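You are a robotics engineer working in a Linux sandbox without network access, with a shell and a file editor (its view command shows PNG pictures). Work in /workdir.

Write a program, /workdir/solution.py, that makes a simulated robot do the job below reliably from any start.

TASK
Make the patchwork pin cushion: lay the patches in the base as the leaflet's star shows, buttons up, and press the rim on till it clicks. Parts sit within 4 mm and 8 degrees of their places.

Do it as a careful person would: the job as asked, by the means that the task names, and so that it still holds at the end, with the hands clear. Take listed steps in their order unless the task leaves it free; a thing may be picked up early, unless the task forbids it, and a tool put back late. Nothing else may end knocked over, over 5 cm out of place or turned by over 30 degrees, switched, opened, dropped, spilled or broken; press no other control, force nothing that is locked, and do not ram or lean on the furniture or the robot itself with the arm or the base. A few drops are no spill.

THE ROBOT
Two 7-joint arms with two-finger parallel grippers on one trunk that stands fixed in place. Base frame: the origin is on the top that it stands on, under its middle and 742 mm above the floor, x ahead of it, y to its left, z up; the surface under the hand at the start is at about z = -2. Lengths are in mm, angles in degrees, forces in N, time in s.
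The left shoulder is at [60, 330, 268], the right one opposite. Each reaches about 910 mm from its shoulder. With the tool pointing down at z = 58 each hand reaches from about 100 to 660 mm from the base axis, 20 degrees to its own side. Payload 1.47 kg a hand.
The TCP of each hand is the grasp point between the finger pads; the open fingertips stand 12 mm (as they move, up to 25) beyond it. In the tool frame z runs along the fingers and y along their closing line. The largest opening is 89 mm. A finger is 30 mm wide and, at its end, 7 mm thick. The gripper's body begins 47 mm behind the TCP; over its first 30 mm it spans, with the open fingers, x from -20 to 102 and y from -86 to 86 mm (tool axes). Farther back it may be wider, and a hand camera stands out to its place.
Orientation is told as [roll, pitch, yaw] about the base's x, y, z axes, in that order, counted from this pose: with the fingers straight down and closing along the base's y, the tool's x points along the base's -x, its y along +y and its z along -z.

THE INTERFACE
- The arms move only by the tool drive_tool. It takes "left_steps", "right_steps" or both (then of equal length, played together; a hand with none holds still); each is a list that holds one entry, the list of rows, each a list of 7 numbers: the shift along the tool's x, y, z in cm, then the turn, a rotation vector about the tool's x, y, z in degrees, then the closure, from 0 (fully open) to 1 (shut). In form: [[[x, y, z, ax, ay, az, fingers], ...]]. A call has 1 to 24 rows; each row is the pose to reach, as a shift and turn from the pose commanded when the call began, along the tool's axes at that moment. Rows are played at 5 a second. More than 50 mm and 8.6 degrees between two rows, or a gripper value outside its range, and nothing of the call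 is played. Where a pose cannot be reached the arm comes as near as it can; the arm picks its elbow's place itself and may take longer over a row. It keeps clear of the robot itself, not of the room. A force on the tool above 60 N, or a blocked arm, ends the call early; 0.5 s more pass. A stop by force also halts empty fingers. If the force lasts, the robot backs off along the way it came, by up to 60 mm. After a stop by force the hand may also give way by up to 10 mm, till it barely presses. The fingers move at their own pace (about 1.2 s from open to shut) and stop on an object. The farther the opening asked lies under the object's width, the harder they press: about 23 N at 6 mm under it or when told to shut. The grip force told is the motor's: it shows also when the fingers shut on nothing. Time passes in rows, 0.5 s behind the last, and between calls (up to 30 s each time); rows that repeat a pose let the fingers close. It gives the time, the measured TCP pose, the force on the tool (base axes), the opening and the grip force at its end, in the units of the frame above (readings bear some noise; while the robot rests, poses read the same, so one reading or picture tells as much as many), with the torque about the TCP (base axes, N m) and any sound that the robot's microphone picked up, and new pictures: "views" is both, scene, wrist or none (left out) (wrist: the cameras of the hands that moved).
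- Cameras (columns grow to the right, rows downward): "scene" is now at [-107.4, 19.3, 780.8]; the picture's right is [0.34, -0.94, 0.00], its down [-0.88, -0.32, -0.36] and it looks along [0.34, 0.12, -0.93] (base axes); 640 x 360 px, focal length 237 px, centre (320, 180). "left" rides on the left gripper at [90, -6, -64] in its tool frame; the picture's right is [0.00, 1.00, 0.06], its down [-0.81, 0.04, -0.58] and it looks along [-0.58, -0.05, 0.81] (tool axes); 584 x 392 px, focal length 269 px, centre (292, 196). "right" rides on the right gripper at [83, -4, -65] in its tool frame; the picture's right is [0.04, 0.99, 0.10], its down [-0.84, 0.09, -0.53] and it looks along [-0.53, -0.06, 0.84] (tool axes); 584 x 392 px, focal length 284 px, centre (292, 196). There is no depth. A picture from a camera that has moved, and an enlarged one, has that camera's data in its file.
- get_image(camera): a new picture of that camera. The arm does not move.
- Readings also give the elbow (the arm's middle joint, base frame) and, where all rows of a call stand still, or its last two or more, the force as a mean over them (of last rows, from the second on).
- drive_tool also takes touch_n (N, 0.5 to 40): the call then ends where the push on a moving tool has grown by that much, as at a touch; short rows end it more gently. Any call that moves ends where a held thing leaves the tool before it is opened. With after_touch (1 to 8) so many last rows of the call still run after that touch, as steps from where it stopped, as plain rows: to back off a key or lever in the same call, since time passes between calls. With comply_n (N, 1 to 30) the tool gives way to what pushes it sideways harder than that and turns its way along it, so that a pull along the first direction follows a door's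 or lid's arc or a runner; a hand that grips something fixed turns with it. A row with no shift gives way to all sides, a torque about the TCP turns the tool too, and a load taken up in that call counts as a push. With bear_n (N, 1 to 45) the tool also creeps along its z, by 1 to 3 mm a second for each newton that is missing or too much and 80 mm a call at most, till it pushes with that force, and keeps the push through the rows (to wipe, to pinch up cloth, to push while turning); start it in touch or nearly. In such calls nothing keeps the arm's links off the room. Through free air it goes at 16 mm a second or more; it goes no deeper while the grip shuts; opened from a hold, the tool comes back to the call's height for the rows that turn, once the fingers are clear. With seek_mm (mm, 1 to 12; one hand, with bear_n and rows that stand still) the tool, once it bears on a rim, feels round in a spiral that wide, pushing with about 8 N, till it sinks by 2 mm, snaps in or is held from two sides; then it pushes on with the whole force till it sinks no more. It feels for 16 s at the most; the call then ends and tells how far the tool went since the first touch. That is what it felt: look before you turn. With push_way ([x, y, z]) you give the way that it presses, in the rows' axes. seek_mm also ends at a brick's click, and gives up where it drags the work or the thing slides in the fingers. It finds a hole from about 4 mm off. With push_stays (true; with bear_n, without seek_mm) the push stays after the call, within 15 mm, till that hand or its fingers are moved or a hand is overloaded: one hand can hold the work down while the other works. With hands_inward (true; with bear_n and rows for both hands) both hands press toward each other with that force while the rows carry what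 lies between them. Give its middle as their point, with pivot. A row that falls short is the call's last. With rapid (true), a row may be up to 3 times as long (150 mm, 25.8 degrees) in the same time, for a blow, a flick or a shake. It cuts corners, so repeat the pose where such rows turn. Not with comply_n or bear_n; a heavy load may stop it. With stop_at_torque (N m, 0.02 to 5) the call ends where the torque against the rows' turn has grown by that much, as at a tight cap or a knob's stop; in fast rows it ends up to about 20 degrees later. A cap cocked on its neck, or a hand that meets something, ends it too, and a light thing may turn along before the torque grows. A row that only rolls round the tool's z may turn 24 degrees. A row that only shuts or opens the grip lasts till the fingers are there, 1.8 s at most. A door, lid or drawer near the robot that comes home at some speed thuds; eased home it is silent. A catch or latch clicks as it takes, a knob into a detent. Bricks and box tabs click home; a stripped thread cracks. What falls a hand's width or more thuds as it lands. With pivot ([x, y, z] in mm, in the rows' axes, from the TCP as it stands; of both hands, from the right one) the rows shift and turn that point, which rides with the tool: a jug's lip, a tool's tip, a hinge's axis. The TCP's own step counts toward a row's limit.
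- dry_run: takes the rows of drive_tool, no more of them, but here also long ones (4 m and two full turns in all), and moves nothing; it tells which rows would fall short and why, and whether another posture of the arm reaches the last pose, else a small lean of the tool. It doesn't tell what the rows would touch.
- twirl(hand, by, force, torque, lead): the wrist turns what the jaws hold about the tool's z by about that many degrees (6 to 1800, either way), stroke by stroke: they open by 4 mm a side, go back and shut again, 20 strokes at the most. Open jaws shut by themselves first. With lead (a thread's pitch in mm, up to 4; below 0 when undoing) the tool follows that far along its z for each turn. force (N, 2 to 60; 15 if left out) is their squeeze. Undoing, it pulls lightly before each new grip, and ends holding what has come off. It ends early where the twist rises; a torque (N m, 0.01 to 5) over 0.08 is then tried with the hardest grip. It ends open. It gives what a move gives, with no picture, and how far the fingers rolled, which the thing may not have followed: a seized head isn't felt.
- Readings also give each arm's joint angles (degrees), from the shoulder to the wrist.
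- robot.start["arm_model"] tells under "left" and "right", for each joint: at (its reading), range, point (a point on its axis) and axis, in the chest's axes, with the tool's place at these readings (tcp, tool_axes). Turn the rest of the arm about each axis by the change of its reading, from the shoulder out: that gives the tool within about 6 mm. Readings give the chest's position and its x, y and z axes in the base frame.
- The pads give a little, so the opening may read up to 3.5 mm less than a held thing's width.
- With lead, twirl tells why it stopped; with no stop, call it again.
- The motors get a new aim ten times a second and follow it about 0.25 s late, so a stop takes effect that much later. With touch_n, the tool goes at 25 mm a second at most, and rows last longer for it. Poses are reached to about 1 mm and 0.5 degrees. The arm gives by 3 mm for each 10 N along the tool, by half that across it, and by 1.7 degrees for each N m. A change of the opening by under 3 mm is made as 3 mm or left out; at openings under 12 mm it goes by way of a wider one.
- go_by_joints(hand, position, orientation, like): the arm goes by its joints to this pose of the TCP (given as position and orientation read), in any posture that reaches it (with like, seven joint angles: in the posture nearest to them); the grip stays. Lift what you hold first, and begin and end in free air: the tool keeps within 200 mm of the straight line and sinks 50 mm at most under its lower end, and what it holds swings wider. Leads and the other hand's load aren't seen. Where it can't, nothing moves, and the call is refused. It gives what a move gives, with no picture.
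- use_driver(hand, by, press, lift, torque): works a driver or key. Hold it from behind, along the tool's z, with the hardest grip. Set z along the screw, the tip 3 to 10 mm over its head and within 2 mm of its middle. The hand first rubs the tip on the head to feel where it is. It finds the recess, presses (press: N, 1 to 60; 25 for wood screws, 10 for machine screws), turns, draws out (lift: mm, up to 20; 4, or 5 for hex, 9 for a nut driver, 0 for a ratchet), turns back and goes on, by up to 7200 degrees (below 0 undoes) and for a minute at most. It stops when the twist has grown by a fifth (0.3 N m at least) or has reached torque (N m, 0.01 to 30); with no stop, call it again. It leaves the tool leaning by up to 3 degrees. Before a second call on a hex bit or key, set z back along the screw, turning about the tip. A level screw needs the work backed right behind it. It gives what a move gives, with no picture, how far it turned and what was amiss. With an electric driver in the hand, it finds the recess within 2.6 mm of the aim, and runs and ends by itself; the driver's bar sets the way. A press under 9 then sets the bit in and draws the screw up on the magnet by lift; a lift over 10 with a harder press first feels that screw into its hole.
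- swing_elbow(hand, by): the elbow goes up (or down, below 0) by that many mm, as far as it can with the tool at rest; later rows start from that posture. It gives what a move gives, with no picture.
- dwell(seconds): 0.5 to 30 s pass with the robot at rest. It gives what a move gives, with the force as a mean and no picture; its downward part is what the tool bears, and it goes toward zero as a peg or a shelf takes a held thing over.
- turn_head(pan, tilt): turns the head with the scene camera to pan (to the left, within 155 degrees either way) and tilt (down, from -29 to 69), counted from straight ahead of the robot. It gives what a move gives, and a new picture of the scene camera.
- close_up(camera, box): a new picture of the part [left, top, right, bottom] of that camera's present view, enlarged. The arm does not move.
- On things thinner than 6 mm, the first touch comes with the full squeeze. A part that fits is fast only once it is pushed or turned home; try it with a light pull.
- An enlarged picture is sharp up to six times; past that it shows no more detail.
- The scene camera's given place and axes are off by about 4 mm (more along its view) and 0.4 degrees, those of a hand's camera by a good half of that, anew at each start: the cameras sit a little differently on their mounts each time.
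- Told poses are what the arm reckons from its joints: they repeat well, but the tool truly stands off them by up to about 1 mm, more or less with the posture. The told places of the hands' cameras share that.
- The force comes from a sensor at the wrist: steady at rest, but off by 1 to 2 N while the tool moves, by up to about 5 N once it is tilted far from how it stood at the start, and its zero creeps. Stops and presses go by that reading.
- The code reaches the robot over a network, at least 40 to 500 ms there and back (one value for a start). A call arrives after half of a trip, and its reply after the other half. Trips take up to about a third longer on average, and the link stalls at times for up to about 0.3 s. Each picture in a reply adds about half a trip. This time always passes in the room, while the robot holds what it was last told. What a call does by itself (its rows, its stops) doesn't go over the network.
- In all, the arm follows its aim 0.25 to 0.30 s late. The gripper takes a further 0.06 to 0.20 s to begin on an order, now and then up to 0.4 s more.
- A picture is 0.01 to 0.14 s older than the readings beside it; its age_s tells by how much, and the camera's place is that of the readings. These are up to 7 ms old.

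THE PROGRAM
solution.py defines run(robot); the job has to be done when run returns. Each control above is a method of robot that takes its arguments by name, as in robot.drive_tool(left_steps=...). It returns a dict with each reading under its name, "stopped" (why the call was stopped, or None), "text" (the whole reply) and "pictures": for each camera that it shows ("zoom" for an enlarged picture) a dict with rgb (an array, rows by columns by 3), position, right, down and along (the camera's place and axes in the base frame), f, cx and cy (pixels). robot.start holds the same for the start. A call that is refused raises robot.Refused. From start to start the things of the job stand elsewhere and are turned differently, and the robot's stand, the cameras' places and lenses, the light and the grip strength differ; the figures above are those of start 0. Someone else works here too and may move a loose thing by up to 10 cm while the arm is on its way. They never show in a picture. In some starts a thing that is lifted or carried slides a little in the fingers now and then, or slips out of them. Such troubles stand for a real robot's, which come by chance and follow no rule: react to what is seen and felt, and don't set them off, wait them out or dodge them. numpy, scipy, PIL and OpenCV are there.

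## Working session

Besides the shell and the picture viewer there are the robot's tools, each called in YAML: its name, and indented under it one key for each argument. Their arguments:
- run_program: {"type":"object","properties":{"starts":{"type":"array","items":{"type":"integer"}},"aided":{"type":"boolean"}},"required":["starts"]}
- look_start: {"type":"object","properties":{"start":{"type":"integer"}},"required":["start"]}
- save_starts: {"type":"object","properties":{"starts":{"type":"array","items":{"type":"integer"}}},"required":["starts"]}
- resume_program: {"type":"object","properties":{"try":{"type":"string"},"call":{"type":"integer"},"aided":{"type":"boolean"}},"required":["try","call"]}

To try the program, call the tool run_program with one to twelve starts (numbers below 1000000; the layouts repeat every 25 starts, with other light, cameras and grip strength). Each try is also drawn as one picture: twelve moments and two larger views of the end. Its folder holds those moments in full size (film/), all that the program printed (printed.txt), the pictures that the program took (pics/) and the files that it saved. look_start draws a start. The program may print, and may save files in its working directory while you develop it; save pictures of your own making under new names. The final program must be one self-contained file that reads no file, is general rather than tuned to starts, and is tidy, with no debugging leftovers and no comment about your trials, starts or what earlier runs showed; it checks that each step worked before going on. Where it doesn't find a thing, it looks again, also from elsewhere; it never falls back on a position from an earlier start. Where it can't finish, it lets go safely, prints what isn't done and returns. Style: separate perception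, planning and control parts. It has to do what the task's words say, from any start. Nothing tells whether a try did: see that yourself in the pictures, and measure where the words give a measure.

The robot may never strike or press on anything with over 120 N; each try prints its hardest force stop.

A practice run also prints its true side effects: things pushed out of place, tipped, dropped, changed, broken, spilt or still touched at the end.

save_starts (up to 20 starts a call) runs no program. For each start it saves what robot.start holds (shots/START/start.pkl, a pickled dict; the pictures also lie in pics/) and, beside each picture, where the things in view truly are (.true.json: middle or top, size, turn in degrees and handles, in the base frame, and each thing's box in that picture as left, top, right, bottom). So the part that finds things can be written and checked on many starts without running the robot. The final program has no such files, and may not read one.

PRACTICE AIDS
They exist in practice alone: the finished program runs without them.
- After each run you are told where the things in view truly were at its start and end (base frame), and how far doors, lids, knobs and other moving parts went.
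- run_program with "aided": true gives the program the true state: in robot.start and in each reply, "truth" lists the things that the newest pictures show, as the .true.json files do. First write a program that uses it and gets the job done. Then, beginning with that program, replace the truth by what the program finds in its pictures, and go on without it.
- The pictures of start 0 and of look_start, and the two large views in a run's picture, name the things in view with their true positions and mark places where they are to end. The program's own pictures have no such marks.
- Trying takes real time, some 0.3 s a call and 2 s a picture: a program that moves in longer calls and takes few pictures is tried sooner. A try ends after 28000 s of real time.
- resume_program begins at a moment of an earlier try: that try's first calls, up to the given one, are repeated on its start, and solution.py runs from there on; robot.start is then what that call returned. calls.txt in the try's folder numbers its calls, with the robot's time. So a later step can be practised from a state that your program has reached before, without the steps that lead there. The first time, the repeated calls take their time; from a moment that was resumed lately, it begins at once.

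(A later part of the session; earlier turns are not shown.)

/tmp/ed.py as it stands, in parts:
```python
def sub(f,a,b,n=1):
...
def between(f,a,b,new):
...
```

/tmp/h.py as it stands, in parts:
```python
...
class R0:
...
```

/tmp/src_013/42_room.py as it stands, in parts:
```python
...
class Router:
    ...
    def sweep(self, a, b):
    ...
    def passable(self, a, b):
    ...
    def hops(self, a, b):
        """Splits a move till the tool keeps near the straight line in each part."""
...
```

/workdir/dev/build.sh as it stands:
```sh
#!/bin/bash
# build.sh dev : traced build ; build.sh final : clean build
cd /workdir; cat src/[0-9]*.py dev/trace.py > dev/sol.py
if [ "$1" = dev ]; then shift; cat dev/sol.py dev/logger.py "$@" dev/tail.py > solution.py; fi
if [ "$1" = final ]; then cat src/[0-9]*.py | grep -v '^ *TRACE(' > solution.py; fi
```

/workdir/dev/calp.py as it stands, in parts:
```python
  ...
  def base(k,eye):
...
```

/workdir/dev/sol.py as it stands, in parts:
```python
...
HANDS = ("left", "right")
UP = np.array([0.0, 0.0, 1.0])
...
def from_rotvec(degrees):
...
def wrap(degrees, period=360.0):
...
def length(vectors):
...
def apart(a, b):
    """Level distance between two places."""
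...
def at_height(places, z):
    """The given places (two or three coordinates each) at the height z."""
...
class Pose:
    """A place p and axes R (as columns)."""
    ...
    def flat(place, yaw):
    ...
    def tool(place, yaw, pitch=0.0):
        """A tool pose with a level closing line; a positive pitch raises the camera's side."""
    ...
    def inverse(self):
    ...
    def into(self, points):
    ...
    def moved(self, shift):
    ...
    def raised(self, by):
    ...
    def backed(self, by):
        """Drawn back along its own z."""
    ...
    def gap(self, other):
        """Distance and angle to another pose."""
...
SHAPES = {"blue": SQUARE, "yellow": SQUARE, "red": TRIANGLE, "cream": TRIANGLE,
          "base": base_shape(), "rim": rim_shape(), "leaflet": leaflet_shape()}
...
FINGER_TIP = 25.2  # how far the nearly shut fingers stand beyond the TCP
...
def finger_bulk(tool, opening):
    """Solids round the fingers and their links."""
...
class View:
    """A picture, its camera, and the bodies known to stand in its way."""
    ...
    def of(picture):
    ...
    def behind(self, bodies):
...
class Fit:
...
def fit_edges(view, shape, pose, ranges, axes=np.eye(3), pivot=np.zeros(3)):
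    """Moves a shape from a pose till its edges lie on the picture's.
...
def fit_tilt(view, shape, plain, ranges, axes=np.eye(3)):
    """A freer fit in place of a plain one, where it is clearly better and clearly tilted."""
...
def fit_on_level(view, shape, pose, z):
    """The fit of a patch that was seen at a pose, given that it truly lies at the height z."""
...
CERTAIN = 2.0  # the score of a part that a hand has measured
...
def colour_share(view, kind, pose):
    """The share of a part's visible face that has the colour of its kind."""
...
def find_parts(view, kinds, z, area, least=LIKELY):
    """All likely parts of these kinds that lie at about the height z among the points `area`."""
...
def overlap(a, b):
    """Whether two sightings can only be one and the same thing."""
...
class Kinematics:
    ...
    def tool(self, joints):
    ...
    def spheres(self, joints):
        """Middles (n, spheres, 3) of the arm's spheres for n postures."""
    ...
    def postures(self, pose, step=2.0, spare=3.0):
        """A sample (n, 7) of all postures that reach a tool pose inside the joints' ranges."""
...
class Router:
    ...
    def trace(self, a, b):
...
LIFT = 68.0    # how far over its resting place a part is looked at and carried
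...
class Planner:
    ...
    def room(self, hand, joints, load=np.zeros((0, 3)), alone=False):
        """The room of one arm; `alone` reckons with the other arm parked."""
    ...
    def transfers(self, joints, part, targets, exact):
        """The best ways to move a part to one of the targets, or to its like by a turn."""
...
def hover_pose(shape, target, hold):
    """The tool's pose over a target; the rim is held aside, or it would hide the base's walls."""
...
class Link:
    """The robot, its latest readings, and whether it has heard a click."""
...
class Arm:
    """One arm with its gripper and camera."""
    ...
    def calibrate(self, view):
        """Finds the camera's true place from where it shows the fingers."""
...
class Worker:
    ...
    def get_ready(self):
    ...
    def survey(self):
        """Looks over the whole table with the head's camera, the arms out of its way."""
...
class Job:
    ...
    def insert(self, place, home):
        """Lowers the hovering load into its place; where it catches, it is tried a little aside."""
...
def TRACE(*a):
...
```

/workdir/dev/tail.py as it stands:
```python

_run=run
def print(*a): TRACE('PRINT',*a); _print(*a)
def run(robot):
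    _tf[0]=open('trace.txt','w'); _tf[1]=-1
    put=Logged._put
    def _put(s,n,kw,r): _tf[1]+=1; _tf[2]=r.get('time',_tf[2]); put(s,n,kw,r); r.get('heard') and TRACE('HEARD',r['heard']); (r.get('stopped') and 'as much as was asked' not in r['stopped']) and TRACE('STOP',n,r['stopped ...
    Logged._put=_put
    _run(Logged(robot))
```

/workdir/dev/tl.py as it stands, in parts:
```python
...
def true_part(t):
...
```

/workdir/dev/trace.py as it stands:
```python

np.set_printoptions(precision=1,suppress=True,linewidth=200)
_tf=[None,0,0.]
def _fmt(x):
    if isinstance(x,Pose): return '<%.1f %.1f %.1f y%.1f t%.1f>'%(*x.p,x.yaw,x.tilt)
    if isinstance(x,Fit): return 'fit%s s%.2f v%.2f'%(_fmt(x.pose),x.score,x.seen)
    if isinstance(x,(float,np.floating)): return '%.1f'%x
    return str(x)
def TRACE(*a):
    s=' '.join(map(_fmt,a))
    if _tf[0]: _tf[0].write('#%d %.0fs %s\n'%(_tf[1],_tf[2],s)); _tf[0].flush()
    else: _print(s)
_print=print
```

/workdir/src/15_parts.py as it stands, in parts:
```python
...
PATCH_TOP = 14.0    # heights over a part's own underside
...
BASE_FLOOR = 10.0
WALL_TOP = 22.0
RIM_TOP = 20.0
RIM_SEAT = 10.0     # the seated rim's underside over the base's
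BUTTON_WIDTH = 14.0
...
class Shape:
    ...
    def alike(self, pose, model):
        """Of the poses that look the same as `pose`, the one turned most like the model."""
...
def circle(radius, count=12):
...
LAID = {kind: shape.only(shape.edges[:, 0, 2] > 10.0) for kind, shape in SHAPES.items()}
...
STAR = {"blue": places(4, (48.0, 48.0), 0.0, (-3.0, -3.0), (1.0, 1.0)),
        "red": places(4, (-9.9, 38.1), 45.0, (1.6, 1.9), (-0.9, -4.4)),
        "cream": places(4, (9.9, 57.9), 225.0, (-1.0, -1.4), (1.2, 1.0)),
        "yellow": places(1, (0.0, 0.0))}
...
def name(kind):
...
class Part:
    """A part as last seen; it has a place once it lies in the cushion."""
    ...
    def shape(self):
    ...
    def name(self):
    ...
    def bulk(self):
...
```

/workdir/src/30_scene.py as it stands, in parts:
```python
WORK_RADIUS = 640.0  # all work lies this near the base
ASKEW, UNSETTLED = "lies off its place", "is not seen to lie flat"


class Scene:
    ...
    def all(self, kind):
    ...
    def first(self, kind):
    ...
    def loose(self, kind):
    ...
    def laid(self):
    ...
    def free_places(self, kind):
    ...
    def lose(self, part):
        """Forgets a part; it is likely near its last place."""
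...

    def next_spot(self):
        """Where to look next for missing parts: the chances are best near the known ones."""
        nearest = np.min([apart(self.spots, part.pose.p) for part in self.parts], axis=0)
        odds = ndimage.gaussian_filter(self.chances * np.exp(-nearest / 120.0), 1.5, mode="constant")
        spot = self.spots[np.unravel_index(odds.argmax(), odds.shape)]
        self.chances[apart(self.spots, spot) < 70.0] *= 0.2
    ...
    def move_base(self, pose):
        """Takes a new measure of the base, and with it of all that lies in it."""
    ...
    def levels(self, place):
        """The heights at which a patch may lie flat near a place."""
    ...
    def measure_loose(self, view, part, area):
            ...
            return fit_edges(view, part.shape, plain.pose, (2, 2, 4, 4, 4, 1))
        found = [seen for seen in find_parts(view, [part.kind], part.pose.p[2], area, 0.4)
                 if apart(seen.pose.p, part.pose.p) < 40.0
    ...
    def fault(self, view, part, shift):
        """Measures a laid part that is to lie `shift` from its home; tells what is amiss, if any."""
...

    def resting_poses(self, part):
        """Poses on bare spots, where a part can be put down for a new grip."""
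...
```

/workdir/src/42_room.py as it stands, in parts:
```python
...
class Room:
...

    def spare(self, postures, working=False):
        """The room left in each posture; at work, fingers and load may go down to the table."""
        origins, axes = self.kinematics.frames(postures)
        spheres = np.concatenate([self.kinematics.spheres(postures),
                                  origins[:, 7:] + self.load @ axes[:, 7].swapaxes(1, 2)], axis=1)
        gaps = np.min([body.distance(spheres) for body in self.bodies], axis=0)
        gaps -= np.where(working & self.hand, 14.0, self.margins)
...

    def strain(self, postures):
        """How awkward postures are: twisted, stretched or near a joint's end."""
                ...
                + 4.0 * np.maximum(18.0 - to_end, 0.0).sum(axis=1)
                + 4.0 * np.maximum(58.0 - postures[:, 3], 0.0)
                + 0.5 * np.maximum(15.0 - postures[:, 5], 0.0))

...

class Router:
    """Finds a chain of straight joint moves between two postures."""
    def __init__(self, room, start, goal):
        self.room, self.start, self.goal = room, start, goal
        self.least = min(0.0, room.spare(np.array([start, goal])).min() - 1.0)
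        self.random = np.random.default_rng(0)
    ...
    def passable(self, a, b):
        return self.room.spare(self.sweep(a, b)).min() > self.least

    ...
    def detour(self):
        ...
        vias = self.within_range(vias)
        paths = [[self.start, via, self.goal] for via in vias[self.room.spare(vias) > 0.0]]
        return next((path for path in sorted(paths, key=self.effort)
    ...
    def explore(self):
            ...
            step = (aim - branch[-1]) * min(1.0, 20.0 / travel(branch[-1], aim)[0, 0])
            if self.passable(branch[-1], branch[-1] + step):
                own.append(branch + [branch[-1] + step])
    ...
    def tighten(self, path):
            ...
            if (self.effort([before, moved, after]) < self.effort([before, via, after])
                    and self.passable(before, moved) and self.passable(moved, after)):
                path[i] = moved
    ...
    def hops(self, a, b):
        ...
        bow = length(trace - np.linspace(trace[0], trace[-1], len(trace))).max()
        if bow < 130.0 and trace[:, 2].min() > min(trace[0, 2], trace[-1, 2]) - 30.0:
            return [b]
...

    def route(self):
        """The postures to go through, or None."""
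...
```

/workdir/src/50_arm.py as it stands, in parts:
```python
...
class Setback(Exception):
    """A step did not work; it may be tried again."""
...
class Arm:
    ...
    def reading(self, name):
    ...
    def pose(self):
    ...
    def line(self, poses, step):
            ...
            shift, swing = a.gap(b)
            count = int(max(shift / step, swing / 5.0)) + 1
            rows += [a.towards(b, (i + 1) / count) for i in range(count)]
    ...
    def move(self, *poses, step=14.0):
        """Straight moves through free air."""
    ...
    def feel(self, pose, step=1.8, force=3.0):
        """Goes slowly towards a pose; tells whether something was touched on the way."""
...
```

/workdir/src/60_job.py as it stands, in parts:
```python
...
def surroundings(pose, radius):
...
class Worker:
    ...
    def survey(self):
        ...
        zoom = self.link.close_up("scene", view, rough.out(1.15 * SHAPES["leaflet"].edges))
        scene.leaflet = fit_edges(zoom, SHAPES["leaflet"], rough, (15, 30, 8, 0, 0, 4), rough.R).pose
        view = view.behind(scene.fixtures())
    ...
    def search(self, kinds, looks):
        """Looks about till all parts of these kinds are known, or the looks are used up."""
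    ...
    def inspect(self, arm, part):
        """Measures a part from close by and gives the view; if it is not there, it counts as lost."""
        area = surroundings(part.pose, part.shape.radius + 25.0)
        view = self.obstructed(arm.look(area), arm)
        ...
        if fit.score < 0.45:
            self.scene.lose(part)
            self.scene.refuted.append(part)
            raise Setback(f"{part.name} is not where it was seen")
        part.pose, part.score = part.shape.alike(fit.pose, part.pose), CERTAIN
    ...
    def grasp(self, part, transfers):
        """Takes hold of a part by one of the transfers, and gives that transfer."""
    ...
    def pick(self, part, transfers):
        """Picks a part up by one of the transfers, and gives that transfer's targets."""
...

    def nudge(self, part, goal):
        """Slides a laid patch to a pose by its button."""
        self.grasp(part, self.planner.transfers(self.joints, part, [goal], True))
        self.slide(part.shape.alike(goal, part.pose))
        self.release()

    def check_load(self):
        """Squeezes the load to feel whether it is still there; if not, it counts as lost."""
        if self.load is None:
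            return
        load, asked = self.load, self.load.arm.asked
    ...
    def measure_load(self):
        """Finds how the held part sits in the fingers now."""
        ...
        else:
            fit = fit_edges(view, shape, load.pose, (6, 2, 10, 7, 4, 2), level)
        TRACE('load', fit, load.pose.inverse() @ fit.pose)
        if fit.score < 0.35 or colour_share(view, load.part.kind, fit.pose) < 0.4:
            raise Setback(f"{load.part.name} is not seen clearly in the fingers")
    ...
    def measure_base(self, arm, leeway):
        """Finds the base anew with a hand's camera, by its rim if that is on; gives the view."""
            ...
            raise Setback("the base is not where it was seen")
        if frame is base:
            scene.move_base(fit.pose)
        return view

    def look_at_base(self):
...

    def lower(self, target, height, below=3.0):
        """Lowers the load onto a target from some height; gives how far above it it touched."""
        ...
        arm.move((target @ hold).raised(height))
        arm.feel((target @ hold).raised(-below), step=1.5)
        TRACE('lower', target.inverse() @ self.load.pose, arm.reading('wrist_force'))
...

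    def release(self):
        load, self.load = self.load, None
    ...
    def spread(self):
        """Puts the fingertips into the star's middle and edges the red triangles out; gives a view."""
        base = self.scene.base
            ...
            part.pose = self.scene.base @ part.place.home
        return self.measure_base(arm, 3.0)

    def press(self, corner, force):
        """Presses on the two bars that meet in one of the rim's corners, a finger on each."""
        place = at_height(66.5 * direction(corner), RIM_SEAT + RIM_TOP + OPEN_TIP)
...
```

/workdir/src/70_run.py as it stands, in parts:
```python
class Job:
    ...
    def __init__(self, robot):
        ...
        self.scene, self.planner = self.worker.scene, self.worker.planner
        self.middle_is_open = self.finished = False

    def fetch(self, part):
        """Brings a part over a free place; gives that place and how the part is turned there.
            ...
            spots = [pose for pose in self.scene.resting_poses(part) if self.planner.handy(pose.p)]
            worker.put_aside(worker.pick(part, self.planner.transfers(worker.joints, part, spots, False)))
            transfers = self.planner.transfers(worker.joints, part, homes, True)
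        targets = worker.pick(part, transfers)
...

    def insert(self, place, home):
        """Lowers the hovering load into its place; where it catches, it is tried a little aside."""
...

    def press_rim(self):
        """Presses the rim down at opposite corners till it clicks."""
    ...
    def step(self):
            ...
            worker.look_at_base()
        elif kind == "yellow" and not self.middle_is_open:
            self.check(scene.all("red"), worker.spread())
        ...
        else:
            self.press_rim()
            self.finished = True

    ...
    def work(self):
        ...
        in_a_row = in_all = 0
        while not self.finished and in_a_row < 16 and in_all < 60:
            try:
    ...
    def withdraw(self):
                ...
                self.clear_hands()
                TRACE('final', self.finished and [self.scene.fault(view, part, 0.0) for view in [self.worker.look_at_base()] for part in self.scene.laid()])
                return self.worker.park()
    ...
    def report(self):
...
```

```bash
cd /workdir && cat >> dev/ds.py <<'E'
class Replay:
    def __init__(s,d):
        s.d='/workdir/runs/'+d; s.L=u.log(s.d); s.start=s.L[0][2]; s.link=Link(s); s.arms={h:Arm(s.link,h) for h in HANDS}
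        for a in s.arms.values():
            a.calibrate(a.lens)
            if a.camera_error is None: a.camera_error=np.zeros(3)
        s.T=open(s.d+'/trace.txt').read().split('\n')
    def at(s,c):
        for l in s.L[:c+1]: s.link.readings.update(l[2])
        arm=s.arms[s.L[c][1]['camera']]; tool=arm.pose; v=View.of(list(s.L[c][2]['pictures'].values())[0])
        return arm,replace(v,camera=v.camera.moved(-tool.R@arm.camera_error)).behind(finger_bulk(tool,arm.opening)),s.L[c][2].get('truth')
E
python - <<'E'
s=open('/tmp/h.py').read()
a=s.index("    r=R0()"); b=s.index("        t=[x")
s=s[:a]+"    R=Replay(d[5:])\n    for c in calls[:2]+calls[2:14:4]:\n        arm,v,_=R.at(c); tool=arm.pose\n"+s[b:]
open('/tmp/h.py','w').write(s)
E
python /tmp/h.py
```

```text
1 303 0.0 [1.1 0.2 2.1] s0.0 | [0.8 0.3 2. ] s0.64 r[-0.1  0.  -0.2] | [0.9 0.1 0.4] s0.69 r[-0.9 -1.3 -0.1] | [ 1.   0.1 -0.1] s0.69 r[-0.6 -1.6 -0.1]
1 306 0.0 [1.1 0.4 2.3] s0.0 | [0.7 0.3 2.4] s0.67 r[ 0.1  0.  -0.2] | [0.8 0.2 1.2] s0.73 r[-0.5 -1.2 -0.1] | [0.8 0.2 1. ] s0.74 r[-0.6 -1.3 -0.1]
2 339 0.0 [0.5 0.6 0.2] s0.0 | [-0.2  0.4  0.4] s0.64 r[0.2 0.  0.3] | [ 0.2  0.6 -0.4] s0.63 r[-0.3 -0.6 -0.2] | [0.1 0.5 1.1] s0.71 r[-0.3  0.5 -0.1]
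2 342 0.0 [ 0.1  0.7 -0.1] s | [ 0.7  0.7 -0.5] s0.69 r[-0.3 -0.  -0.3] | [ 0.7  0.7 -0.8] s0.69 r[-0.5 -0.3 -0.3] | [0.6 0.5 0.9] s0.72 r[-0.6  1.1 -0.1]
2 347 0.0 [ 0.1  1.2 -0. ] s | [ 0.1  0.9 -0. ] s0.70 r[ 0.  -0.   0.3] | [ 0.1  0.9 -0.1] s0.70 r[-0.1 -0.1  0.3] | [0.2 0.9 0.9] s0.73 r[-0.4  0.7  0. ]
4 418 0.0 [ 0.3  0.4 -0.9] s | [ 0.1  0.4 -0.6] s0.65 r[ 0.2  0.  -0. ] | [ 0.1  0.4 -1. ] s0.66 r[ 0.1 -0.4  0.1] | [ 0.1  0.4 -1. ] s0.66 r[ 0.1 -0.4  0.1]
4 421 0.0 [ 0.6  0.2 -1.1] s | [ 0.4  0.3 -1. ] s0.65 r[ 0.1 -0.  -0.1] | [ 0.4  0.3 -1.2] s0.67 r[ 0.  -0.4  0. ] | [ 0.2 -0.2 -4.7] s0.56 r[-4.3  1.1 -0.2]
4 426 0.0 [ 0.1  0.1 -1.1] s | [-0.2  0.1 -0.5] s0.65 r[ 0.4 -0.   0. ] | [-0.2  0.1 -0.9] s0.66 r[ 0.3 -0.6  0.2] | [-0.2  0.1 -0.5] s0.67 r[ 0.1 -0.3  0.1]
8 495 0.0 [ 1.5  1.1 -0.6] s | [ 1.9  1.3 -0.6] s0.48 r[ 0.  -0.  -0.3] | [ 0.4  0.7 -1.5] s0.53 r[-2.1  5.3  0.2] | [ 0.2  0.8 -1.1] s0.65 r[-0.9  6.4  0.1]
8 498 0.0 [ 1.1  0.8 -0.7] s | [ 1.5  0.6 -0.1] s0.47 r[0.5 0.  0.1] | [-0.1  0.7  0.7] s0.68 r[-0.9  7.3 -0.3] | [1.  0.8 2.4] s0.63 r[-0.8  1.3 -0. ]
9 824 0.0 [-0.6  1.   0.1] s | [-1.5  1.1 -0.1] s0.61 r[-0.1  0.  -0.1] | [-1.3  1.1  0. ] s0.62 r[-0.1  0.1 -0.1] | [-3.5  1.   1.9] s0.65 r[0.  0.6 0.2]
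9 827 0.0 [-0.   0.3 -0.9] s | [ 0.4  0.5 -1. ] s0.64 r[-0.1 -0.  -0.3] | [ 0.1  0.5 -1.1] s0.64 r[-0.1 -0.2 -0.3] | [-3.6  0.4  2.3] s0.75 r[0.1 0.8 0.2]
9 832 0.0 [-0.4  0.5 -1.2] s | [ 0.5  0.8 -1.3] s0.64 r[-0.1 -0.  -0.3] | [-0.6  0.2 -0.9] s0.60 r[ 0.3 -0.2  0.3] | [-4.1  0.6  2.4] s0.75 r[0.1 0.8 0.2]
9 852 0.0 [-0.4  1.  -1. ] s | [-1.3  1.  -0.8] s0.64 r[ 0.1  0.  -0.2] | [-1.3  1.  -0.8] s0.63 r[ 0.1 -0.  -0.2] | [-4.9  0.8  2.6] s0.79 r[0.3 1.  0.2]
9 886 0.0 [-0.7  0.1 -0.9] s | [-0.8  0.3 -0.7] s0.67 r[ 0.1 -0.  -0.3] | [-1.2  0.3 -0.9] s0.67 r[ 0.1 -0.3 -0.3] | [-4.5  0.2  2. ] s0.76 r[0.3 0.5 0.1]
10 346 0.0 [-1.   0.6  0.6] s | [-0.2  0.5  0. ] s0.63 r[-0.4 -0.   0.1] | [-0.5  0.6  0.6] s0.64 r[-0.3  1.1  0.2] | [-0.5  0.6  0.5] s0.64 r[-0.2  1.   0.2]
10 349 0.0 [-0.8 -0.1  0.3] s | [ 0.2 -0.2 -0.1] s0.72 r[-0.3 -0.   0.4] | [ 0.2 -0.2  0.5] s0.74 r[-0.   0.6  0.1] | [ 0.3 -0.2 -0.2] s0.76 r[0.1 0.2 0.3]
10 354 0.0 [-1.  -0.   0.9] s | [-0.2 -0.1  0.4] s0.72 r[-0.4 -0.   0.3] | [-0.2 -0.1  1.1] s0.74 r[-0.1  0.7  0.1] | [-0.1 -0.1  0.1] s0.76 r[0.1 0.1 0.2]
11 384 0.0 [-1.9  0.5  3.1] s | [-1.1  0.1  1.7] s0.61 r[-1. -0.  0.] | [-3.4  0.2  1.5] s0.68 r[-0.7 -1.5  0.1] | [-1.6  0.2 -0.2] s0.71 r[-0.9 -1.9 -0.1]
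11 387 0.0 [-1.5  0.8  3.5] s | [-0.3  0.6  2.6] s0.62 r[-0.7 -0.   0.1] | [-3.8  0.6  2.1] s0.72 r[-0.6 -1.8  0.3] | [-4.9  0.7  3. ] s0.73 r[-0.6 -1.6  0.2]
11 392 0.0 [-1.8  0.4  2.7] s | [-0.9  0.3  1.2] s0.64 r[-1.1 -0.   0. ] | [-4.   0.4  1.3] s0.72 r[-0.5 -1.7  0.2] | [-1.6  0.3 -0.8] s0.71 r[-1.  -2.1 -0.4]
11 412 0.0 [-1.9  0.3  2.8] s | [-2.   0.4  1.7] s0.66 r[-0.8 -0.   0.1] | [-4.2  0.4  1.5] s0.72 r[-0.5 -1.6  0.2] | [-1.7  0.2 -0.7] s0.72 r[-0.8 -1.9 -0.1]
11 466 0.0 [ 0.9  0.3 -1.5] s | [-0.4  0.1 -0.9] s0.62 r[0.5 0.  0.3] | [-1.1 -0.  -1.7] s0.64 r[ 0.2 -1.1  0.4] | [-1.3  0.  -1.3] s0.67 r[ 0.  -0.9  0.3]
```

```bash
cd /workdir && cat dev/exh.py dev/ex7.py | head -70; cat dev/summ.py
```

```text
def setup(robot):
    start=dict(robot.start); start['pictures']={h:robot.get_image(camera=h)['pictures'][h] for h in HANDS}
    class R2:
        def __getattr__(s,n): return start if n=='start' else getattr(robot,n)
    w=Worker(R2())
    B={592:(Pose.flat([592.8,-7.6,1.8],78),Pose.flat([249,-12,-7],82)),263:(Pose.flat([263,173.5,5.8],1.9),Pose.flat([602,233,-2],-87)),318:(Pose.flat([318,72,3.8],84.3),Pose.flat([660,100,-4],-96))}
    h=min(HANDS,key=lambda h:w.arms[h].pose.p[2]); base,leaf=min(B.values(),key=lambda b:abs(apart(b[0].p,w.arms[h].pose.p)-82.7))
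    w.scene.leaflet=leaf; w.scene.base=base; w.scene.table=base.p[2]-8; w.scene.parts=[Part('base',base)]; w.busy={h}
    return w,base

def run(robot):
    w,base=setup(robot)
    for side,fs in ((270,(6,10,12,14,16,18,20)),(90,(6,10,12,14,16,18,20)),(270,(10,14,18,23,28,35,45)),(90,(6,10,14,18,23,28,35,45))):
        point=base.spun(side).out((47,47,31))
        v=w.visit(w.planner.descents(w.joints,point-13*UP,50,[base.yaw+side+45,base.yaw+side+225])); arm=w.arms[v.hand]
        arm.set_opening(WIDEST)
        arm.move(v.pose.raised(-36))
        print('touch',arm.feel(v.pose.raised(-56),step=1.5),base.into(arm.pose.p),w.link.clicked)
        for f in fs:
            arm.play([arm.aim]*10,bear_n=f,push_stays=True)
            F=arm.reading('wrist_force'); T=arm.reading('wrist_torque')*1000-np.cross(-12*UP,F)
            print(f,base.into(arm.pose.p),arm.reading('orientation'),F,arm.pose.R.T@np.cross(UP,T)/F[2],arm.opening,w.link.clicked)
            if w.link.clicked: break
        arm.look()
        try: arm.move(arm.aim.raised(60))
        except Setback as s: print(s); arm.move(arm.aim.raised(40))
        print(base.into(arm.pose.p),w.link.clicked)
        if w.link.clicked: break
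import sys,glob,os,re
for d in sorted(glob.glob('/workdir/runs/'+sys.argv[1]+'*')):
    print(os.path.basename(d)); row=''
    for l in open(d+'/trace.txt'):
        w=l.split(); P=re.findall(r'<(\S+) (\S+) (\S+) y(\S+) t(\S+)>',l); S=re.findall(r' s(0\.\d+)',l)
        if w[2]=='inspect':
            if row: print(row)
            row='%5s %-6s s%s'%(w[0],w[3],S[0][1:]); done=False
        elif w[2]=='pick': row+=' T%s/p%d'%(w[5],float(w[6]))
        elif w[2]=='gripped': row+=' g%s/%d'%(w[3],float(w[4]))
        elif w[2]=='load': row+=' L(%s %s %s y%s)%s'%(*P[1][:4],S[0][1:])
        elif w[2]=='lower': row+=' D%s'%P[0][2]
        elif w[2]=='laid' and not done: row+=' => (%s %s y%s)%s%s'%(P[2][0],P[2][1],P[2][3],S[0][1:],' TILT'+P[1][4] if P[1][4]!='0.0' else ''); done=True
        elif w[2] in('PRINT','NOT'): row+=' !!'+' '.join(w[3:])[:70]
    print(row.replace('-0.0','0').replace(' 0.0',' 0'))
```

```bash
cd /workdir && cat > /tmp/f.py <<'E'
import sys,glob,re; sys.path.insert(0,'/workdir/dev')
from ds import *
np.set_printoptions(precision=2)
D={}
for d in glob.glob('runs/%s*'%sys.argv[1]):
    L=u.log(d,False); seen=set()
    for l in open(d+'/trace.txt'):
        w=l.split()
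        if len(w)>3 and w[2]=='laid' and w[3]!='rim':
            P=re.findall(r'<(\S+) (\S+) (\S+) y(\S+) t(\S+)> s(\S+)',l); p=np.array(P[0],float); c=int(w[0][1:])
            T=[true_part(t) for t in L[c][2].get('truth') or []]; b=dict(T).get('base')
            T=[q for k,q in T if k==('sq' if w[3] in('blue','yellow') else 'tr')]
            if not T or b is None: continue
            q=min(T,key=lambda q:apart(q.p,p)); 
            if apart(q.p,p)>8 or abs(q.p[2]-p[2])>4: continue
            D.setdefault(w[3],[]).append([p[5],float(w[-1]),apart(q.p,p),abs(wrap(q.yaw-p[3],SHAPES[w[3]].period))])
for k,v in D.items(): print(k,len(v),*np.percentile(v,[0,2,50,98,100],axis=0).T)
E
python /tmp/f.py 022
```

```text
blue 332 [0.46 0.54 0.66 0.73 0.77] [0.9 1.  1.  1.  1. ] [0.   0.22 0.97 2.85 3.37] [0.  0.  0.4 3.3 3.5]
red 460 [0.46 0.5  0.61 0.7  0.72] [0.4 0.6 0.9 0.9 1. ] [0.05 0.25 1.3  3.39 5.41] [0.  0.  0.4 2.8 3.6]
cream 333 [0.52 0.57 0.66 0.72 0.75] [0.7 0.7 1.  1.  1. ] [0.05 0.21 1.08 2.35 2.82] [0.  0.  0.6 1.7 4.6]
yellow 92 [0.65 0.66 0.71 0.77 0.78] [0.9 0.9 1.  1.  1. ] [0.1  0.22 0.96 2.27 2.56] [0.   0.   0.25 0.65 1.  ]
```

```bash
cd /workdir && cat > /tmp/e.py <<'E'
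import sys; sys.path.insert(0,'dev')
from ed import *
# ---- scene
sub('30_scene.py','''ASKEW, UNSETTLED = "lies off its place", "is not seen to lie flat"\n''','')
sub('30_scene.py','''        odds = ndimage.gaussian_filter(self.chances * np.exp(-nearest / 120.0), 1.5, mode="constant")
''','''        bare = (np.abs(self.leaflet.into(self.spots)[..., :2]) > (210.0, 95.0)).any(axis=-1)
        bare &= (apart(self.spots, self.first("base").pose.p) < WORK_RADIUS) & (self.spots[..., 0] > -60.0)
        odds = ndimage.gaussian_filter(bare * self.chances * np.exp(-nearest / 120.0), 1.5) * bare
''')
between('30_scene.py','''        found = [seen for seen in find_parts(view, [part.kind]''','''    def resting_poses''','''        if part.place is not None:
            return self.measure_laid(view, part)
        found = [seen for seen in find_parts(view, [part.kind], part.pose.p[2], area, 0.4)
                 if apart(seen.pose.p, part.pose.p) < 55.0
                 and not any(overlap(seen, other) for other in self.laid() if other.kind == part.kind)]
        fits = [fit_on_level(view, part.shape, seen.pose, z)
                for seen in found[:2] for z in self.levels(seen.pose.p)]
        plain = max(fits, key=lambda fit: fit.score, default=Fit(part.pose, 0.0, 0.0))
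        TRACE('levels', *fits)
        return fit_tilt(view, part.shape, plain, (4, 4, 6, 14, 14, 3)) if fits else plain

    def measure_laid(self, view, part):
        """The fit of a patch that lies in the cushion."""
        view = view.behind(other.bulk()[1] for other in self.laid() if other is not part)
        level = Pose.flat(at_height(part.pose.p, self.base.p[2] + BASE_FLOOR), part.pose.yaw)
        fit = fit_edges(view, LAID[part.kind], level, (5, 5, 0, 0, 0, 8))
        TRACE('laid', part.kind, fit, (self.base @ part.place.home).inverse() @ part.shape.alike(fit.pose, self.base @ part.place.home), round(100 * colour_share(view, part.kind, fit.pose)))
        return fit if colour_share(view, part.kind, fit.pose) > 0.25 else replace(fit, score=0.0)

    def due_pose(self, part):
        """Where a laid patch should lie: out of the way till the star is full, and then at home."""
        home, snug = (part.shape.alike(self.base @ part.place.home.moved(shift), part.pose)
                      for shift in (0.0, part.place.snug))
        nearer_snug = apart(part.pose.p, snug.p) < apart(part.pose.p, home.p)
        return snug if nearer_snug and self.free_places("yellow") else home

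''')
# ---- room
sub('42_room.py','''    def spare(self, postures, working=False):
        """The room left in each posture; at work, fingers and load may go down to the table."""
''','''    def gaps(self, postures, working=False):
        """The room left in each posture: to each body, the table, the surroundings and the arm itself.

        At work, fingers and load may go down to the table.
        """
''')
between('42_room.py','        gaps = np.min([body','    def strain','''        margins = np.where(working & self.hand, 14.0, self.margins)
        gaps = [body.distance(spheres) - margins for body in self.bodies]
        height = spheres[..., 2] - self.table - np.where(working & self.fingers, -np.inf, self.heights)
        inside = WORK_RADIUS - apart(spheres, self.base.pose.p) if self.base else -np.inf
        aloft = np.minimum(height - 220.0, 680.0 - apart(spheres, self.kinematics.shoulder))
        gaps = [gap - self.radii for gap in (*gaps, height, np.maximum(inside, aloft))]
        a, b = self.pairs
        gaps.append(length(spheres[:, a] - spheres[:, b]) - self.radii[a] - self.radii[b] - 20.0)
        return np.stack([gap.min(axis=1) for gap in gaps], axis=1)

    def spare(self, postures, working=False):
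        return self.gaps(postures, working).min(axis=1)

''')
sub('42_room.py','''                + 4.0 * np.maximum(58.0 - postures[:, 3], 0.0)
''','''                + 4.0 * np.maximum(np.abs(postures[:, 3] - 105.0) - 47.0, 0.0)
''')
sub('42_room.py','self.least = min(0.0, room.spare(np.array([start, goal])).min() - 1.0)','self.least = np.minimum(0.0, room.gaps(np.array([start, goal])).min(axis=0) - 1.0)')
sub('42_room.py','return self.room.spare(self.sweep(a, b)).min() > self.least','return (self.room.gaps(self.sweep(a, b)) > self.least).all()')
sub('42_room.py','for via in vias[self.room.spare(vias) > 0.0]]','for via in vias[(self.room.spare(vias) > 0.0) & regular(vias)]]')
sub('42_room.py','''            if self.passable(branch[-1], branch[-1] + step):''','''            if regular(branch[-1] + step) and self.passable(branch[-1], branch[-1] + step):''')
sub('42_room.py','''                    and self.passable(before, moved) and''','''                    and regular(moved) and self.passable(before, moved) and''')
sub('42_room.py','''class Router:''','''def regular(postures):
    """Whether the arm can be sent to these postures; it can only pass through a straight wrist."""
    return (np.abs(postures[..., 5]) > 26.0) | (np.abs(np.abs(postures[..., 4]) - 85.0) > 32.0)


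class Router:''')
between('42_room.py','        if bow < 130.0 and','    def route','''        stops = a + np.outer([0.5, 0.6, 0.4, 0.7, 0.3, 0.8, 0.2], b - a)
        stops = stops[regular(stops)]
        if not len(stops) or bow < 130.0 and trace[:, 2].min() > min(trace[0, 2], trace[-1, 2]) - 30.0:
            return [b]
        return self.hops(a, stops[0]) + self.hops(stops[0], b)

''')
# ---- arm
sub('50_arm.py','swing / 5.0)','swing / min(5.0, 0.4 * step))')
# ---- worker
sub('60_job.py','rough, (15, 30, 8, 0, 0, 4), rough.R).pose','rough, (7, 7, 6, 0, 0, 2)).pose')
sub('60_job.py','area = surroundings(part.pose, part.shape.radius + 25.0)','area = surroundings(part.pose, part.shape.radius + (25.0 if part.score == CERTAIN else 38.0))')
between('60_job.py','    def nudge(','    def check_load','''    def nudge(self, part, goal):
        """Slides a laid patch to a pose by its button; one that rides high counts as loose."""
        self.grasp(part, self.planner.transfers(self.joints, part, [goal], True))
        if self.load.pose.p[2] < goal.p[2] + 3.5:
            self.slide(part.shape.alike(goal, part.pose))
        else:
            part.place = None
        self.release()

''')
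between('60_job.py','''            fit = fit_edges(view, shape, load.pose, (6, 2, 10, 7, 4, 2), level)''',"        TRACE('load'",'''            pads = load.hold.backed(4.0 - FINGER_TIP).p
            fit = fit_edges(view, shape, load.pose, (6, 0.5, 0, 6, 0, 1.5), level, pads)
''')
sub('60_job.py','''        if fit.score < 0.35 or colour_share(view, load.part.kind, fit.pose) < 0.4:''','''        if fit.score < 0.3 or colour_share(view, load.part.kind, fit.pose) < 0.3:''')
sub('60_job.py','''        if frame is base:
            scene.move_base(fit.pose)
''','''        scene.move_base(fit.pose if frame is base else Pose(at_height(fit.pose.p, base.pose.p[2]), fit.pose.R))
''')
sub('60_job.py','''    def lower(self, target, height, below=3.0):''','''    def lower(self, target, height, below=3.0, force=3.0):''')
sub('60_job.py','raised(-below), step=1.5)','raised(-below), 1.5, force)')
sub('60_job.py','''    def release(self):''','''    def square_rim(self, target):
        """Sets the held bar on the base's wall, which levels the rim in the fingers."""
        load = self.load
        load.hold = Pose.tool(load.hold.p, load.hold.yaw)
        across = load.hold.R[:, 1]
        inward = -6.0 * np.sign(across @ load.hold.p) * across
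        self.lower(target.moved(target.R @ inward).raised(WALL_TOP - RIM_SEAT - 1.0), 18.0, force=6.0)
        load.arm.move(load.arm.aim.raised(16.0))

    def hook_rim(self, target):
        """Dips the rim's corner by the fingers beside the wall, draws it snug and levels the rim.

        The base gives way to that pull; the target is returned as it lies then.
        """
        arm, hold = self.load.arm, self.load.hold
        outward = at_height(np.sign(hold.p), 0.0)
        tip = from_rotvec(3.2 * np.cross(UP, outward))
        tipped = Pose(WALL_HALF * (outward - tip @ outward), tip) @ hold
        beside, snug = (target.moved(by * target.R @ outward) for by in (4.0, -2.4))
        arm.move((beside @ tipped).raised(20.0))
        if arm.feel((beside @ tipped).raised(6.0), step=1.5):
            arm.move(arm.aim.raised(1.5))
        height = arm.aim.p[2] - (target @ tipped).p[2]
        arm.move(snug.raised(height) @ tipped.moved(-0.6 * outward), step=1.5)
        TRACE('hook', height, arm.reading('wrist_force'))
        arm.move(snug.raised(height) @ tipped, snug.raised(height) @ hold, step=1.5)
        return snug

    def release(self):''')
sub('15_parts.py','WALL_TOP = 22.0\n','WALL_TOP = 22.0\nWALL_HALF = 82.5    # from the base\'s middle to the outside of its wall\n')
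# ---- job
between('70_run.py','    def insert(','    def press_rim','''    def insert_patch(self, place, home):
        """Lowers the hovering patch into its place; where it catches, it is tried a little aside."""
        worker, scene, load = self.worker, self.scene, self.worker.load
        worker.measure_load()
        worker.measure_base(load.arm, 6.0)
        for aside in at_height([(0.0, 0.0), *circle(1.5, 6)[[0, 3, 1, 4, 2, 5]]], 0.0):
            entry = home.moved(place.entry + aside)
            over = (scene.base @ entry @ load.hold).raised(PATCH_TOP + 6.0)
            load.arm.move(over.raised(max(load.arm.aim.p[2] - over.p[2], 0.0)), over)
            worker.measure_load()
            worker.measure_base(load.arm, 2.0)
            if worker.lower(scene.base @ entry, PATCH_TOP + 4.0) < 3.5:
                if place.snug.any():
                    worker.slide(scene.base @ home.moved(place.snug))
                return
            load.arm.move(load.arm.aim.raised(5.0))
        self.middle_is_open = self.star_is_checked = False
        raise Setback(f"{load.part.name} does not go into its place")

    def insert_rim(self, home):
        """Lowers the hovering rim round the base's wall."""
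        worker, scene, load = self.worker, self.scene, self.worker.load
        for _ in range(5):
            worker.measure_base(load.arm, 7.0)
            load.arm.move((scene.base @ home @ load.hold).raised(LIFT - 20.0))
            worker.square_rim(scene.base @ home)
            worker.measure_load()
            if worker.lower(worker.hook_rim(scene.base @ home), 7.0) < 4.5:
                return
            load.arm.move(load.arm.aim.raised(40.0), hover_pose(load.part.shape, scene.base @ home, load.hold))
        self.star_is_checked = False
        raise Setback("the rim does not go over the wall")

    def lay(self, kind):
        worker, scene = self.worker, self.scene
        worker.search([kind], 2 if scene.loose(kind) else 4)
        if not scene.loose(kind):
            raise Setback(f"{name(kind)} is nowhere to be seen")
        part = min(scene.loose(kind), key=lambda part: apart(part.pose.p, scene.base.p))
        place, home = self.fetch(part)
        arm = worker.load.arm
        if kind in STAR:
            self.insert_patch(place, home)
        else:
            self.insert_rim(home)
        worker.release()
        part.place = place
        view = worker.measure_base(arm, 3.0)
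        if kind in STAR:
            self.check([part], view)

    def lies_well(self, part, view):
        """Measures a laid patch; gives None if it is not seen."""
        fit = self.scene.measure_laid(view, part)
        if fit.score < 0.3:
            return None
        part.pose = fit.pose
        distance, angle = part.pose.gap(self.scene.due_pose(part))
        return distance < 5.0 and angle < 8.0

    def check(self, parts, view):
        """Sees that laid patches lie in their places; what does not is put right."""
        worker, scene = self.worker, self.scene
        doubted = [part for part in parts if not self.lies_well(part, view)]
        if doubted:
            view = worker.look_at_base()
        for part, verdict in [(part, self.lies_well(part, view)) for part in doubted]:
            if verdict is None:
                scene.lose(part)
                raise Setback(f"{part.name} is not seen in its place")
            if not verdict and part not in self.nudged:
                self.nudged.append(part)
                worker.nudge(part, scene.due_pose(part))

''')
sub('70_run.py','self.middle_is_open = self.finished = False','self.middle_is_open = self.star_is_checked = self.finished = False\n        self.nudged = []')
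between('70_run.py','''        elif kind == "yellow" and not''','''        else:
            self.press_rim()''','''        elif not self.star_is_checked:
            self.check([part for part in scene.laid() if part.kind in STAR], worker.look_at_base())
            self.star_is_checked = True
        elif kind == "yellow" and not self.middle_is_open:
            self.star_is_checked = False
            worker.spread()
            self.middle_is_open = self.star_is_checked = True
        elif kind is not None:
            self.lay(kind)
            self.star_is_checked = kind == "rim" or any(map(scene.free_places, STAR))
''')
sub('70_run.py','self.middle_is_open = self.star_is_checked = self.finished = False\n','self.middle_is_open = self.finished = False\n        self.star_is_checked = True\n')
sub('70_run.py','in_a_row < 16 and in_all < 60','in_a_row < 10 and in_all < 45')
sub('70_run.py','''            worker.put_aside(worker.pick(part, self.planner.transfers(worker.joints, part, spots, False)))
''','''            transfers = self.planner.transfers(worker.joints, part, spots, False)
            if not transfers:
                self.scene.refute(part)
            worker.put_aside(worker.pick(part, transfers))
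''')
sub('60_job.py','''            self.scene.lose(part)
            self.scene.refuted.append(part)
''','''            self.scene.refute(part)
''')
sub('30_scene.py','''    def next_spot(self):''','''    def refute(self, part):
        self.lose(part)
        self.refuted.append(part)

    def next_spot(self):''')
sub('60_job.py','''out; gives a view."""''','''out."""''')
sub('60_job.py','''        return self.measure_base(arm, 3.0)

    def press''','''
    def press''')
sub('70_run.py','''self.scene.fault(view, part, 0.0) for view in [self.worker.look_at_base()] for part in self.scene.laid()]''','''self.lies_well(part, view) for view in [self.worker.look_at_base()] for part in self.scene.laid() if part.kind in STAR]''')
E
python /tmp/e.py && cat > dev/ex9.py <<'E'

# resume at the rim step: scene from the truth
def _run(robot):
    start=dict(robot.start); start['pictures']={h:robot.get_image(camera=h)['pictures'][h] for h in HANDS}
    class R2:
        def __getattr__(s,n): return start if n=='start' else getattr(robot,n)
    job=Job(R2()); w=job.worker; sc=w.scene
    for a in w.arms.values():
        a.calibrate(a.lens); print(a.camera_error)
        if a.camera_error is None: a.camera_error=np.zeros(3)
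    T=robot.get_image(camera='scene')['truth']+list(robot.start.get('truth') or [])
    t=[t for t in T if 'leaflet' in t['name']][0]; sc.leaflet=Pose.flat(np.array(t['centre'])-133*UP,t['yaw'])
    t=[t for t in T if 'cushion base' in t['name']][0]; b=Pose.flat(np.array(t['centre'])-11*UP,t['yaw'])
    sc.parts=[Part('base',b,CERTAIN)]; sc.move_base(b)
    sc.parts+=[Part(k,b@p.home,CERTAIN,p) for k in STAR for p in STAR[k]]
    w.get_ready=w.survey; job.star_is_checked=False
    job.work(); job.withdraw(); print(job.report())
E
dev/build.sh dev dev/ex9.py; for s in 1 2 4 8 9 10 11; do echo $s $(grep -m2 "laid yellow" runs/022_start$s/trace.txt | cut -d' ' -f1); done
```

```text
1 #292 #294
2 #328 #330
4 #402 #404
8 #482 #484
9 #400 #402
10 #330 #332
11 #371 #373
```

resume_program:
  try: "022_start11"
  call: 373
  aided: true

```text
start 11: the program crashed; ended at 599 s after 0 calls; force stops 0; side effects: none; picture: runs/025_start11/film.png
truly, at the start (base frame, mm): square patch middle [336.0, -167.0, 14.0], turned 36.0 degrees; square patch middle [296.0, -428.0, 14.0], turned 26.0 degrees; square patch middle [262.0, -210.0, 14.0], turned 35.0 degrees; square patch middle [906.0, -355.0, 6.0], turned -93.0 degrees; square patch middle [246.0, -341.0, 14.0], turned 27.0 degrees; three-cornered patch middle [363.0, -393.0, 10.0], turned 34.0 degrees; three-cornered patch middle [672.0, -292.0, 2.0], turned 61.0 degrees; three-cornered patch middle [190.0, -258.0, 10.0], turned 27.0 degrees; three-cornered patch middle [313.0, -307.0, 10.0], turned 35.0 degrees; three-cornered patch middle [441.0, -341.0, 10.0], turned -154.0 degrees; three-cornered patch middle [890.0, -189.0, 2.0], turned -72.0 degrees; three-cornered patch middle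 [387.0, -249.0, 10.0], turned -152.0 degrees; three-cornered patch middle [411.0, -116.0, 10.0], turned -146.0 degrees; cushion rim middle [756.0, 4.0, 11.0], turned -9.0 degrees; pin cushion leaflet middle [357.0, 74.0, 126.0], turned 27.0 degrees; brown project board middle [520.0, -176.0, -3.0], turned 30.0 degrees
truly, at the end (base frame, mm): square patch middle [544.0, -214.0, 24.0], turned 30.0 degrees; square patch middle [526.0, -281.0, 24.0], turned 30.0 degrees; square patch middle [476.0, -197.0, 24.0], turned 30.0 degrees; square patch middle [610.0, -232.0, 24.0], turned -150.0 degrees; square patch middle [561.0, -148.0, 24.0], turned 30.0 degrees; three-cornered patch middle [509.0, -243.0, 20.0], turned 120.0 degrees; three-cornered patch middle [514.0, -181.0, 20.0], turned 30.0 degrees; three-cornered patch middle [569.0, -249.0, 20.0], turned -150.0 degrees; three-cornered patch middle [577.0, -187.0, 20.0], turned -60.0 degrees; three-cornered patch middle [492.0, -236.0, 20.0], turned -60.0 degrees; three-cornered patch middle [592.0, -194.0, 20.0], turned 120.0 degrees; three-cornered patch middle [521.0, -164.0, 20.0], turned -150.0 degrees; three-cornered patch middle [564.0, -265.0, 20.0], turned 30.0 degrees; cushion rim middle [756.0, 4.0, 11.0], turned -9.0 degrees; weighted cushion base middle [543.0, -215.0, 12.0], turned 30.0 degrees; brown project board middle [520.0, -176.0, -3.0], turned 30.0 degrees
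Traceback (most recent call last):
  File "solution.py", line 2120, in run
    _run(Logged(robot))
    ~~~~^^^^^^^^^^^^^^^
  File "solution.py", line 2062, in run
    job = Job(robot)
  File "solution.py", line 1886, in __init__
    self.worker = Worker(robot)
                  ~~~~~~^^^^^^^
  File "solution.py", line 1558, in __init__
    self.arms = {hand: Arm(self.link, hand) for hand in HANDS}
                       ~~~^^^^^^^^^^^^^^^^^
  File "solution.py", line 1426, in __init__
    self.lens = View.of(start["pictures"][hand])
                        ~~~~~~~~~~~~~~~~~^^^^^^
KeyError: 'left'
```

```bash
cd /workdir && sed -i 's/^def _run/def run/' dev/ex9.py && dev/build.sh dev dev/ex9.py
```

```text
(no output)
```

resume_program:
  try: "022_start11"
  call: 373
  aided: true

```text
start 11: the program crashed; ended at 600 s after 3 calls; force stops 0; side effects: none; picture: runs/026_start11/film.png
truly, at the start (base frame, mm): square patch middle [336.0, -167.0, 14.0], turned 36.0 degrees; square patch middle [296.0, -428.0, 14.0], turned 26.0 degrees; square patch middle [262.0, -210.0, 14.0], turned 35.0 degrees; square patch middle [906.0, -355.0, 6.0], turned -93.0 degrees; square patch middle [246.0, -341.0, 14.0], turned 27.0 degrees; three-cornered patch middle [363.0, -393.0, 10.0], turned 34.0 degrees; three-cornered patch middle [672.0, -292.0, 2.0], turned 61.0 degrees; three-cornered patch middle [190.0, -258.0, 10.0], turned 27.0 degrees; three-cornered patch middle [313.0, -307.0, 10.0], turned 35.0 degrees; three-cornered patch middle [441.0, -341.0, 10.0], turned -154.0 degrees; three-cornered patch middle [890.0, -189.0, 2.0], turned -72.0 degrees; three-cornered patch middle [387.0, -249.0, 10.0], turned -152.0 degrees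; three-cornered patch middle [411.0, -116.0, 10.0], turned -146.0 degrees; cushion rim middle [756.0, 4.0, 11.0], turned -9.0 degrees; pin cushion leaflet middle [357.0, 74.0, 126.0], turned 27.0 degrees; brown project board middle [520.0, -176.0, -3.0], turned 30.0 degrees
truly, at the end (base frame, mm): square patch middle [544.0, -214.0, 24.0], turned 30.0 degrees; square patch middle [526.0, -281.0, 24.0], turned 30.0 degrees; square patch middle [476.0, -197.0, 24.0], turned 30.0 degrees; square patch middle [610.0, -232.0, 24.0], turned -150.0 degrees; square patch middle [561.0, -148.0, 24.0], turned 30.0 degrees; three-cornered patch middle [509.0, -243.0, 20.0], turned 120.0 degrees; three-cornered patch middle [514.0, -181.0, 20.0], turned 30.0 degrees; three-cornered patch middle [569.0, -249.0, 20.0], turned -150.0 degrees; three-cornered patch middle [577.0, -187.0, 20.0], turned -60.0 degrees; three-cornered patch middle [492.0, -236.0, 20.0], turned -60.0 degrees; three-cornered patch middle [592.0, -194.0, 20.0], turned 120.0 degrees; three-cornered patch middle [521.0, -164.0, 20.0], turned -150.0 degrees; three-cornered patch middle [564.0, -265.0, 20.0], turned 30.0 degrees; cushion rim middle [756.0, 4.0, 11.0], turned -9.0 degrees; weighted cushion base middle [543.0, -215.0, 12.0], turned 30.0 degrees; brown project board middle [520.0, -176.0, -3.0], turned 30.0 degrees
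[ 1.6 -1.3 -1.4]
[-1.9 -0.1  5.3]
Traceback (most recent call last):
  File "solution.py", line 2120, in run
    _run(Logged(robot))
    ~~~~^^^^^^^^^^^^^^^
  File "solution.py", line 2106, in run
    t=[t for t in T if 'leaflet' in t['name']][0]; sc.leaflet=Pose.flat(np.array(t['centre'])-133*UP,t['yaw'])
      ~~~~~~~~~~~~~~~~~~~~~~~~~~~~~~~~~~~~~~~~^^^
IndexError: list index out of range
```

```bash
cd /workdir && grep -v " laid " runs/026*/trace.txt | cut -c1-170 | head -50
```

```text
#2 599s PRINT [ 1.6 -1.3 -1.4]
#2 599s PRINT [-1.9 -0.1  5.3]
```

```bash
cd /workdir && cat > dev/ex9.py <<'E'

# resume at the rim step
def run(robot):
    start=dict(robot.start); start['pictures']={h:robot.get_image(camera=h)['pictures'][h] for h in HANDS}
    class R2:
        def __getattr__(s,n): return start if n=='start' else getattr(robot,n)
    job=Job(R2()); w=job.worker; sc=w.scene
    w.get_ready(); w.survey(); w.look_at_base(); b=sc.base
    sc.parts=[p for p in sc.parts if p.kind not in STAR]+[Part(k,b@p.home,CERTAIN,p) for k in STAR for p in STAR[k]]
    w.get_ready=lambda:0; job.star_is_checked=False
    job.work(); job.withdraw(); print(job.report())
E
dev/build.sh dev dev/ex9.py
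```

```text
(no output)
```

resume_program:
  try: "022_start11"
  call: 373
  aided: true

```text
start 11: the program ran to its end; ended at 713 s after 64 calls; force stops 0; side effects: none; picture: runs/027_start11/film.png
truly, at the start (base frame, mm): square patch middle [336.0, -167.0, 14.0], turned 36.0 degrees; square patch middle [296.0, -428.0, 14.0], turned 26.0 degrees; square patch middle [262.0, -210.0, 14.0], turned 35.0 degrees; square patch middle [906.0, -355.0, 6.0], turned -93.0 degrees; square patch middle [246.0, -341.0, 14.0], turned 27.0 degrees; three-cornered patch middle [363.0, -393.0, 10.0], turned 34.0 degrees; three-cornered patch middle [672.0, -292.0, 2.0], turned 61.0 degrees; three-cornered patch middle [190.0, -258.0, 10.0], turned 27.0 degrees; three-cornered patch middle [313.0, -307.0, 10.0], turned 35.0 degrees; three-cornered patch middle [441.0, -341.0, 10.0], turned -154.0 degrees; three-cornered patch middle [890.0, -189.0, 2.0], turned -72.0 degrees; three-cornered patch middle [387.0, -249.0, 10.0], turned -152.0 degrees; three-cornered patch middle [411.0, -116.0, 10.0], turned -146.0 degrees; cushion rim middle [756.0, 4.0, 11.0], turned -9.0 degrees; pin cushion leaflet middle [357.0, 74.0, 126.0], turned 27.0 degrees; brown project board middle [520.0, -176.0, -3.0], turned 30.0 degrees
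truly, at the end (base frame, mm): square patch middle [544.0, -216.0, 24.0], turned 30.0 degrees; square patch middle [526.0, -283.0, 24.0], turned 30.0 degrees; square patch middle [476.0, -199.0, 24.0], turned 30.0 degrees; square patch middle [609.0, -235.0, 24.0], turned -150.0 degrees; square patch middle [560.0, -151.0, 24.0], turned 30.0 degrees; three-cornered patch middle [509.0, -245.0, 20.0], turned 120.0 degrees; three-cornered patch middle [514.0, -183.0, 20.0], turned 30.0 degrees; three-cornered patch middle [569.0, -251.0, 20.0], turned -150.0 degrees; three-cornered patch middle [576.0, -189.0, 20.0], turned -60.0 degrees; three-cornered patch middle [492.0, -239.0, 20.0], turned -60.0 degrees; three-cornered patch middle [592.0, -196.0, 20.0], turned 120.0 degrees; three-cornered patch middle [521.0, -167.0, 20.0], turned -150.0 degrees; three-cornered patch middle [564.0, -267.0, 20.0], turned 30.0 degrees; cushion rim middle [543.0, -217.0, 21.0], turned -150.0 degrees; crank pencil sharpener crank middle [-88.0, 800.0, 106.0], turned to 0.0 degrees (shut 0.0, open 360.0); seal embosser lever middle [168.0, 898.0, 110.0], turned to -0.0 degrees (shut 0.0, open 60.0)
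truly, parts that move: crank pencil sharpener crank turns from 0 (shut) to 360 (open) degrees: 0 at the start, 0 to 0 on the way, 0 at the end; seal embosser lever turns from 0 (shut) to 60 (open) degrees: -0 at the start, -0 to -0 on the way, -0 at the end
The pin cushion is made.
```

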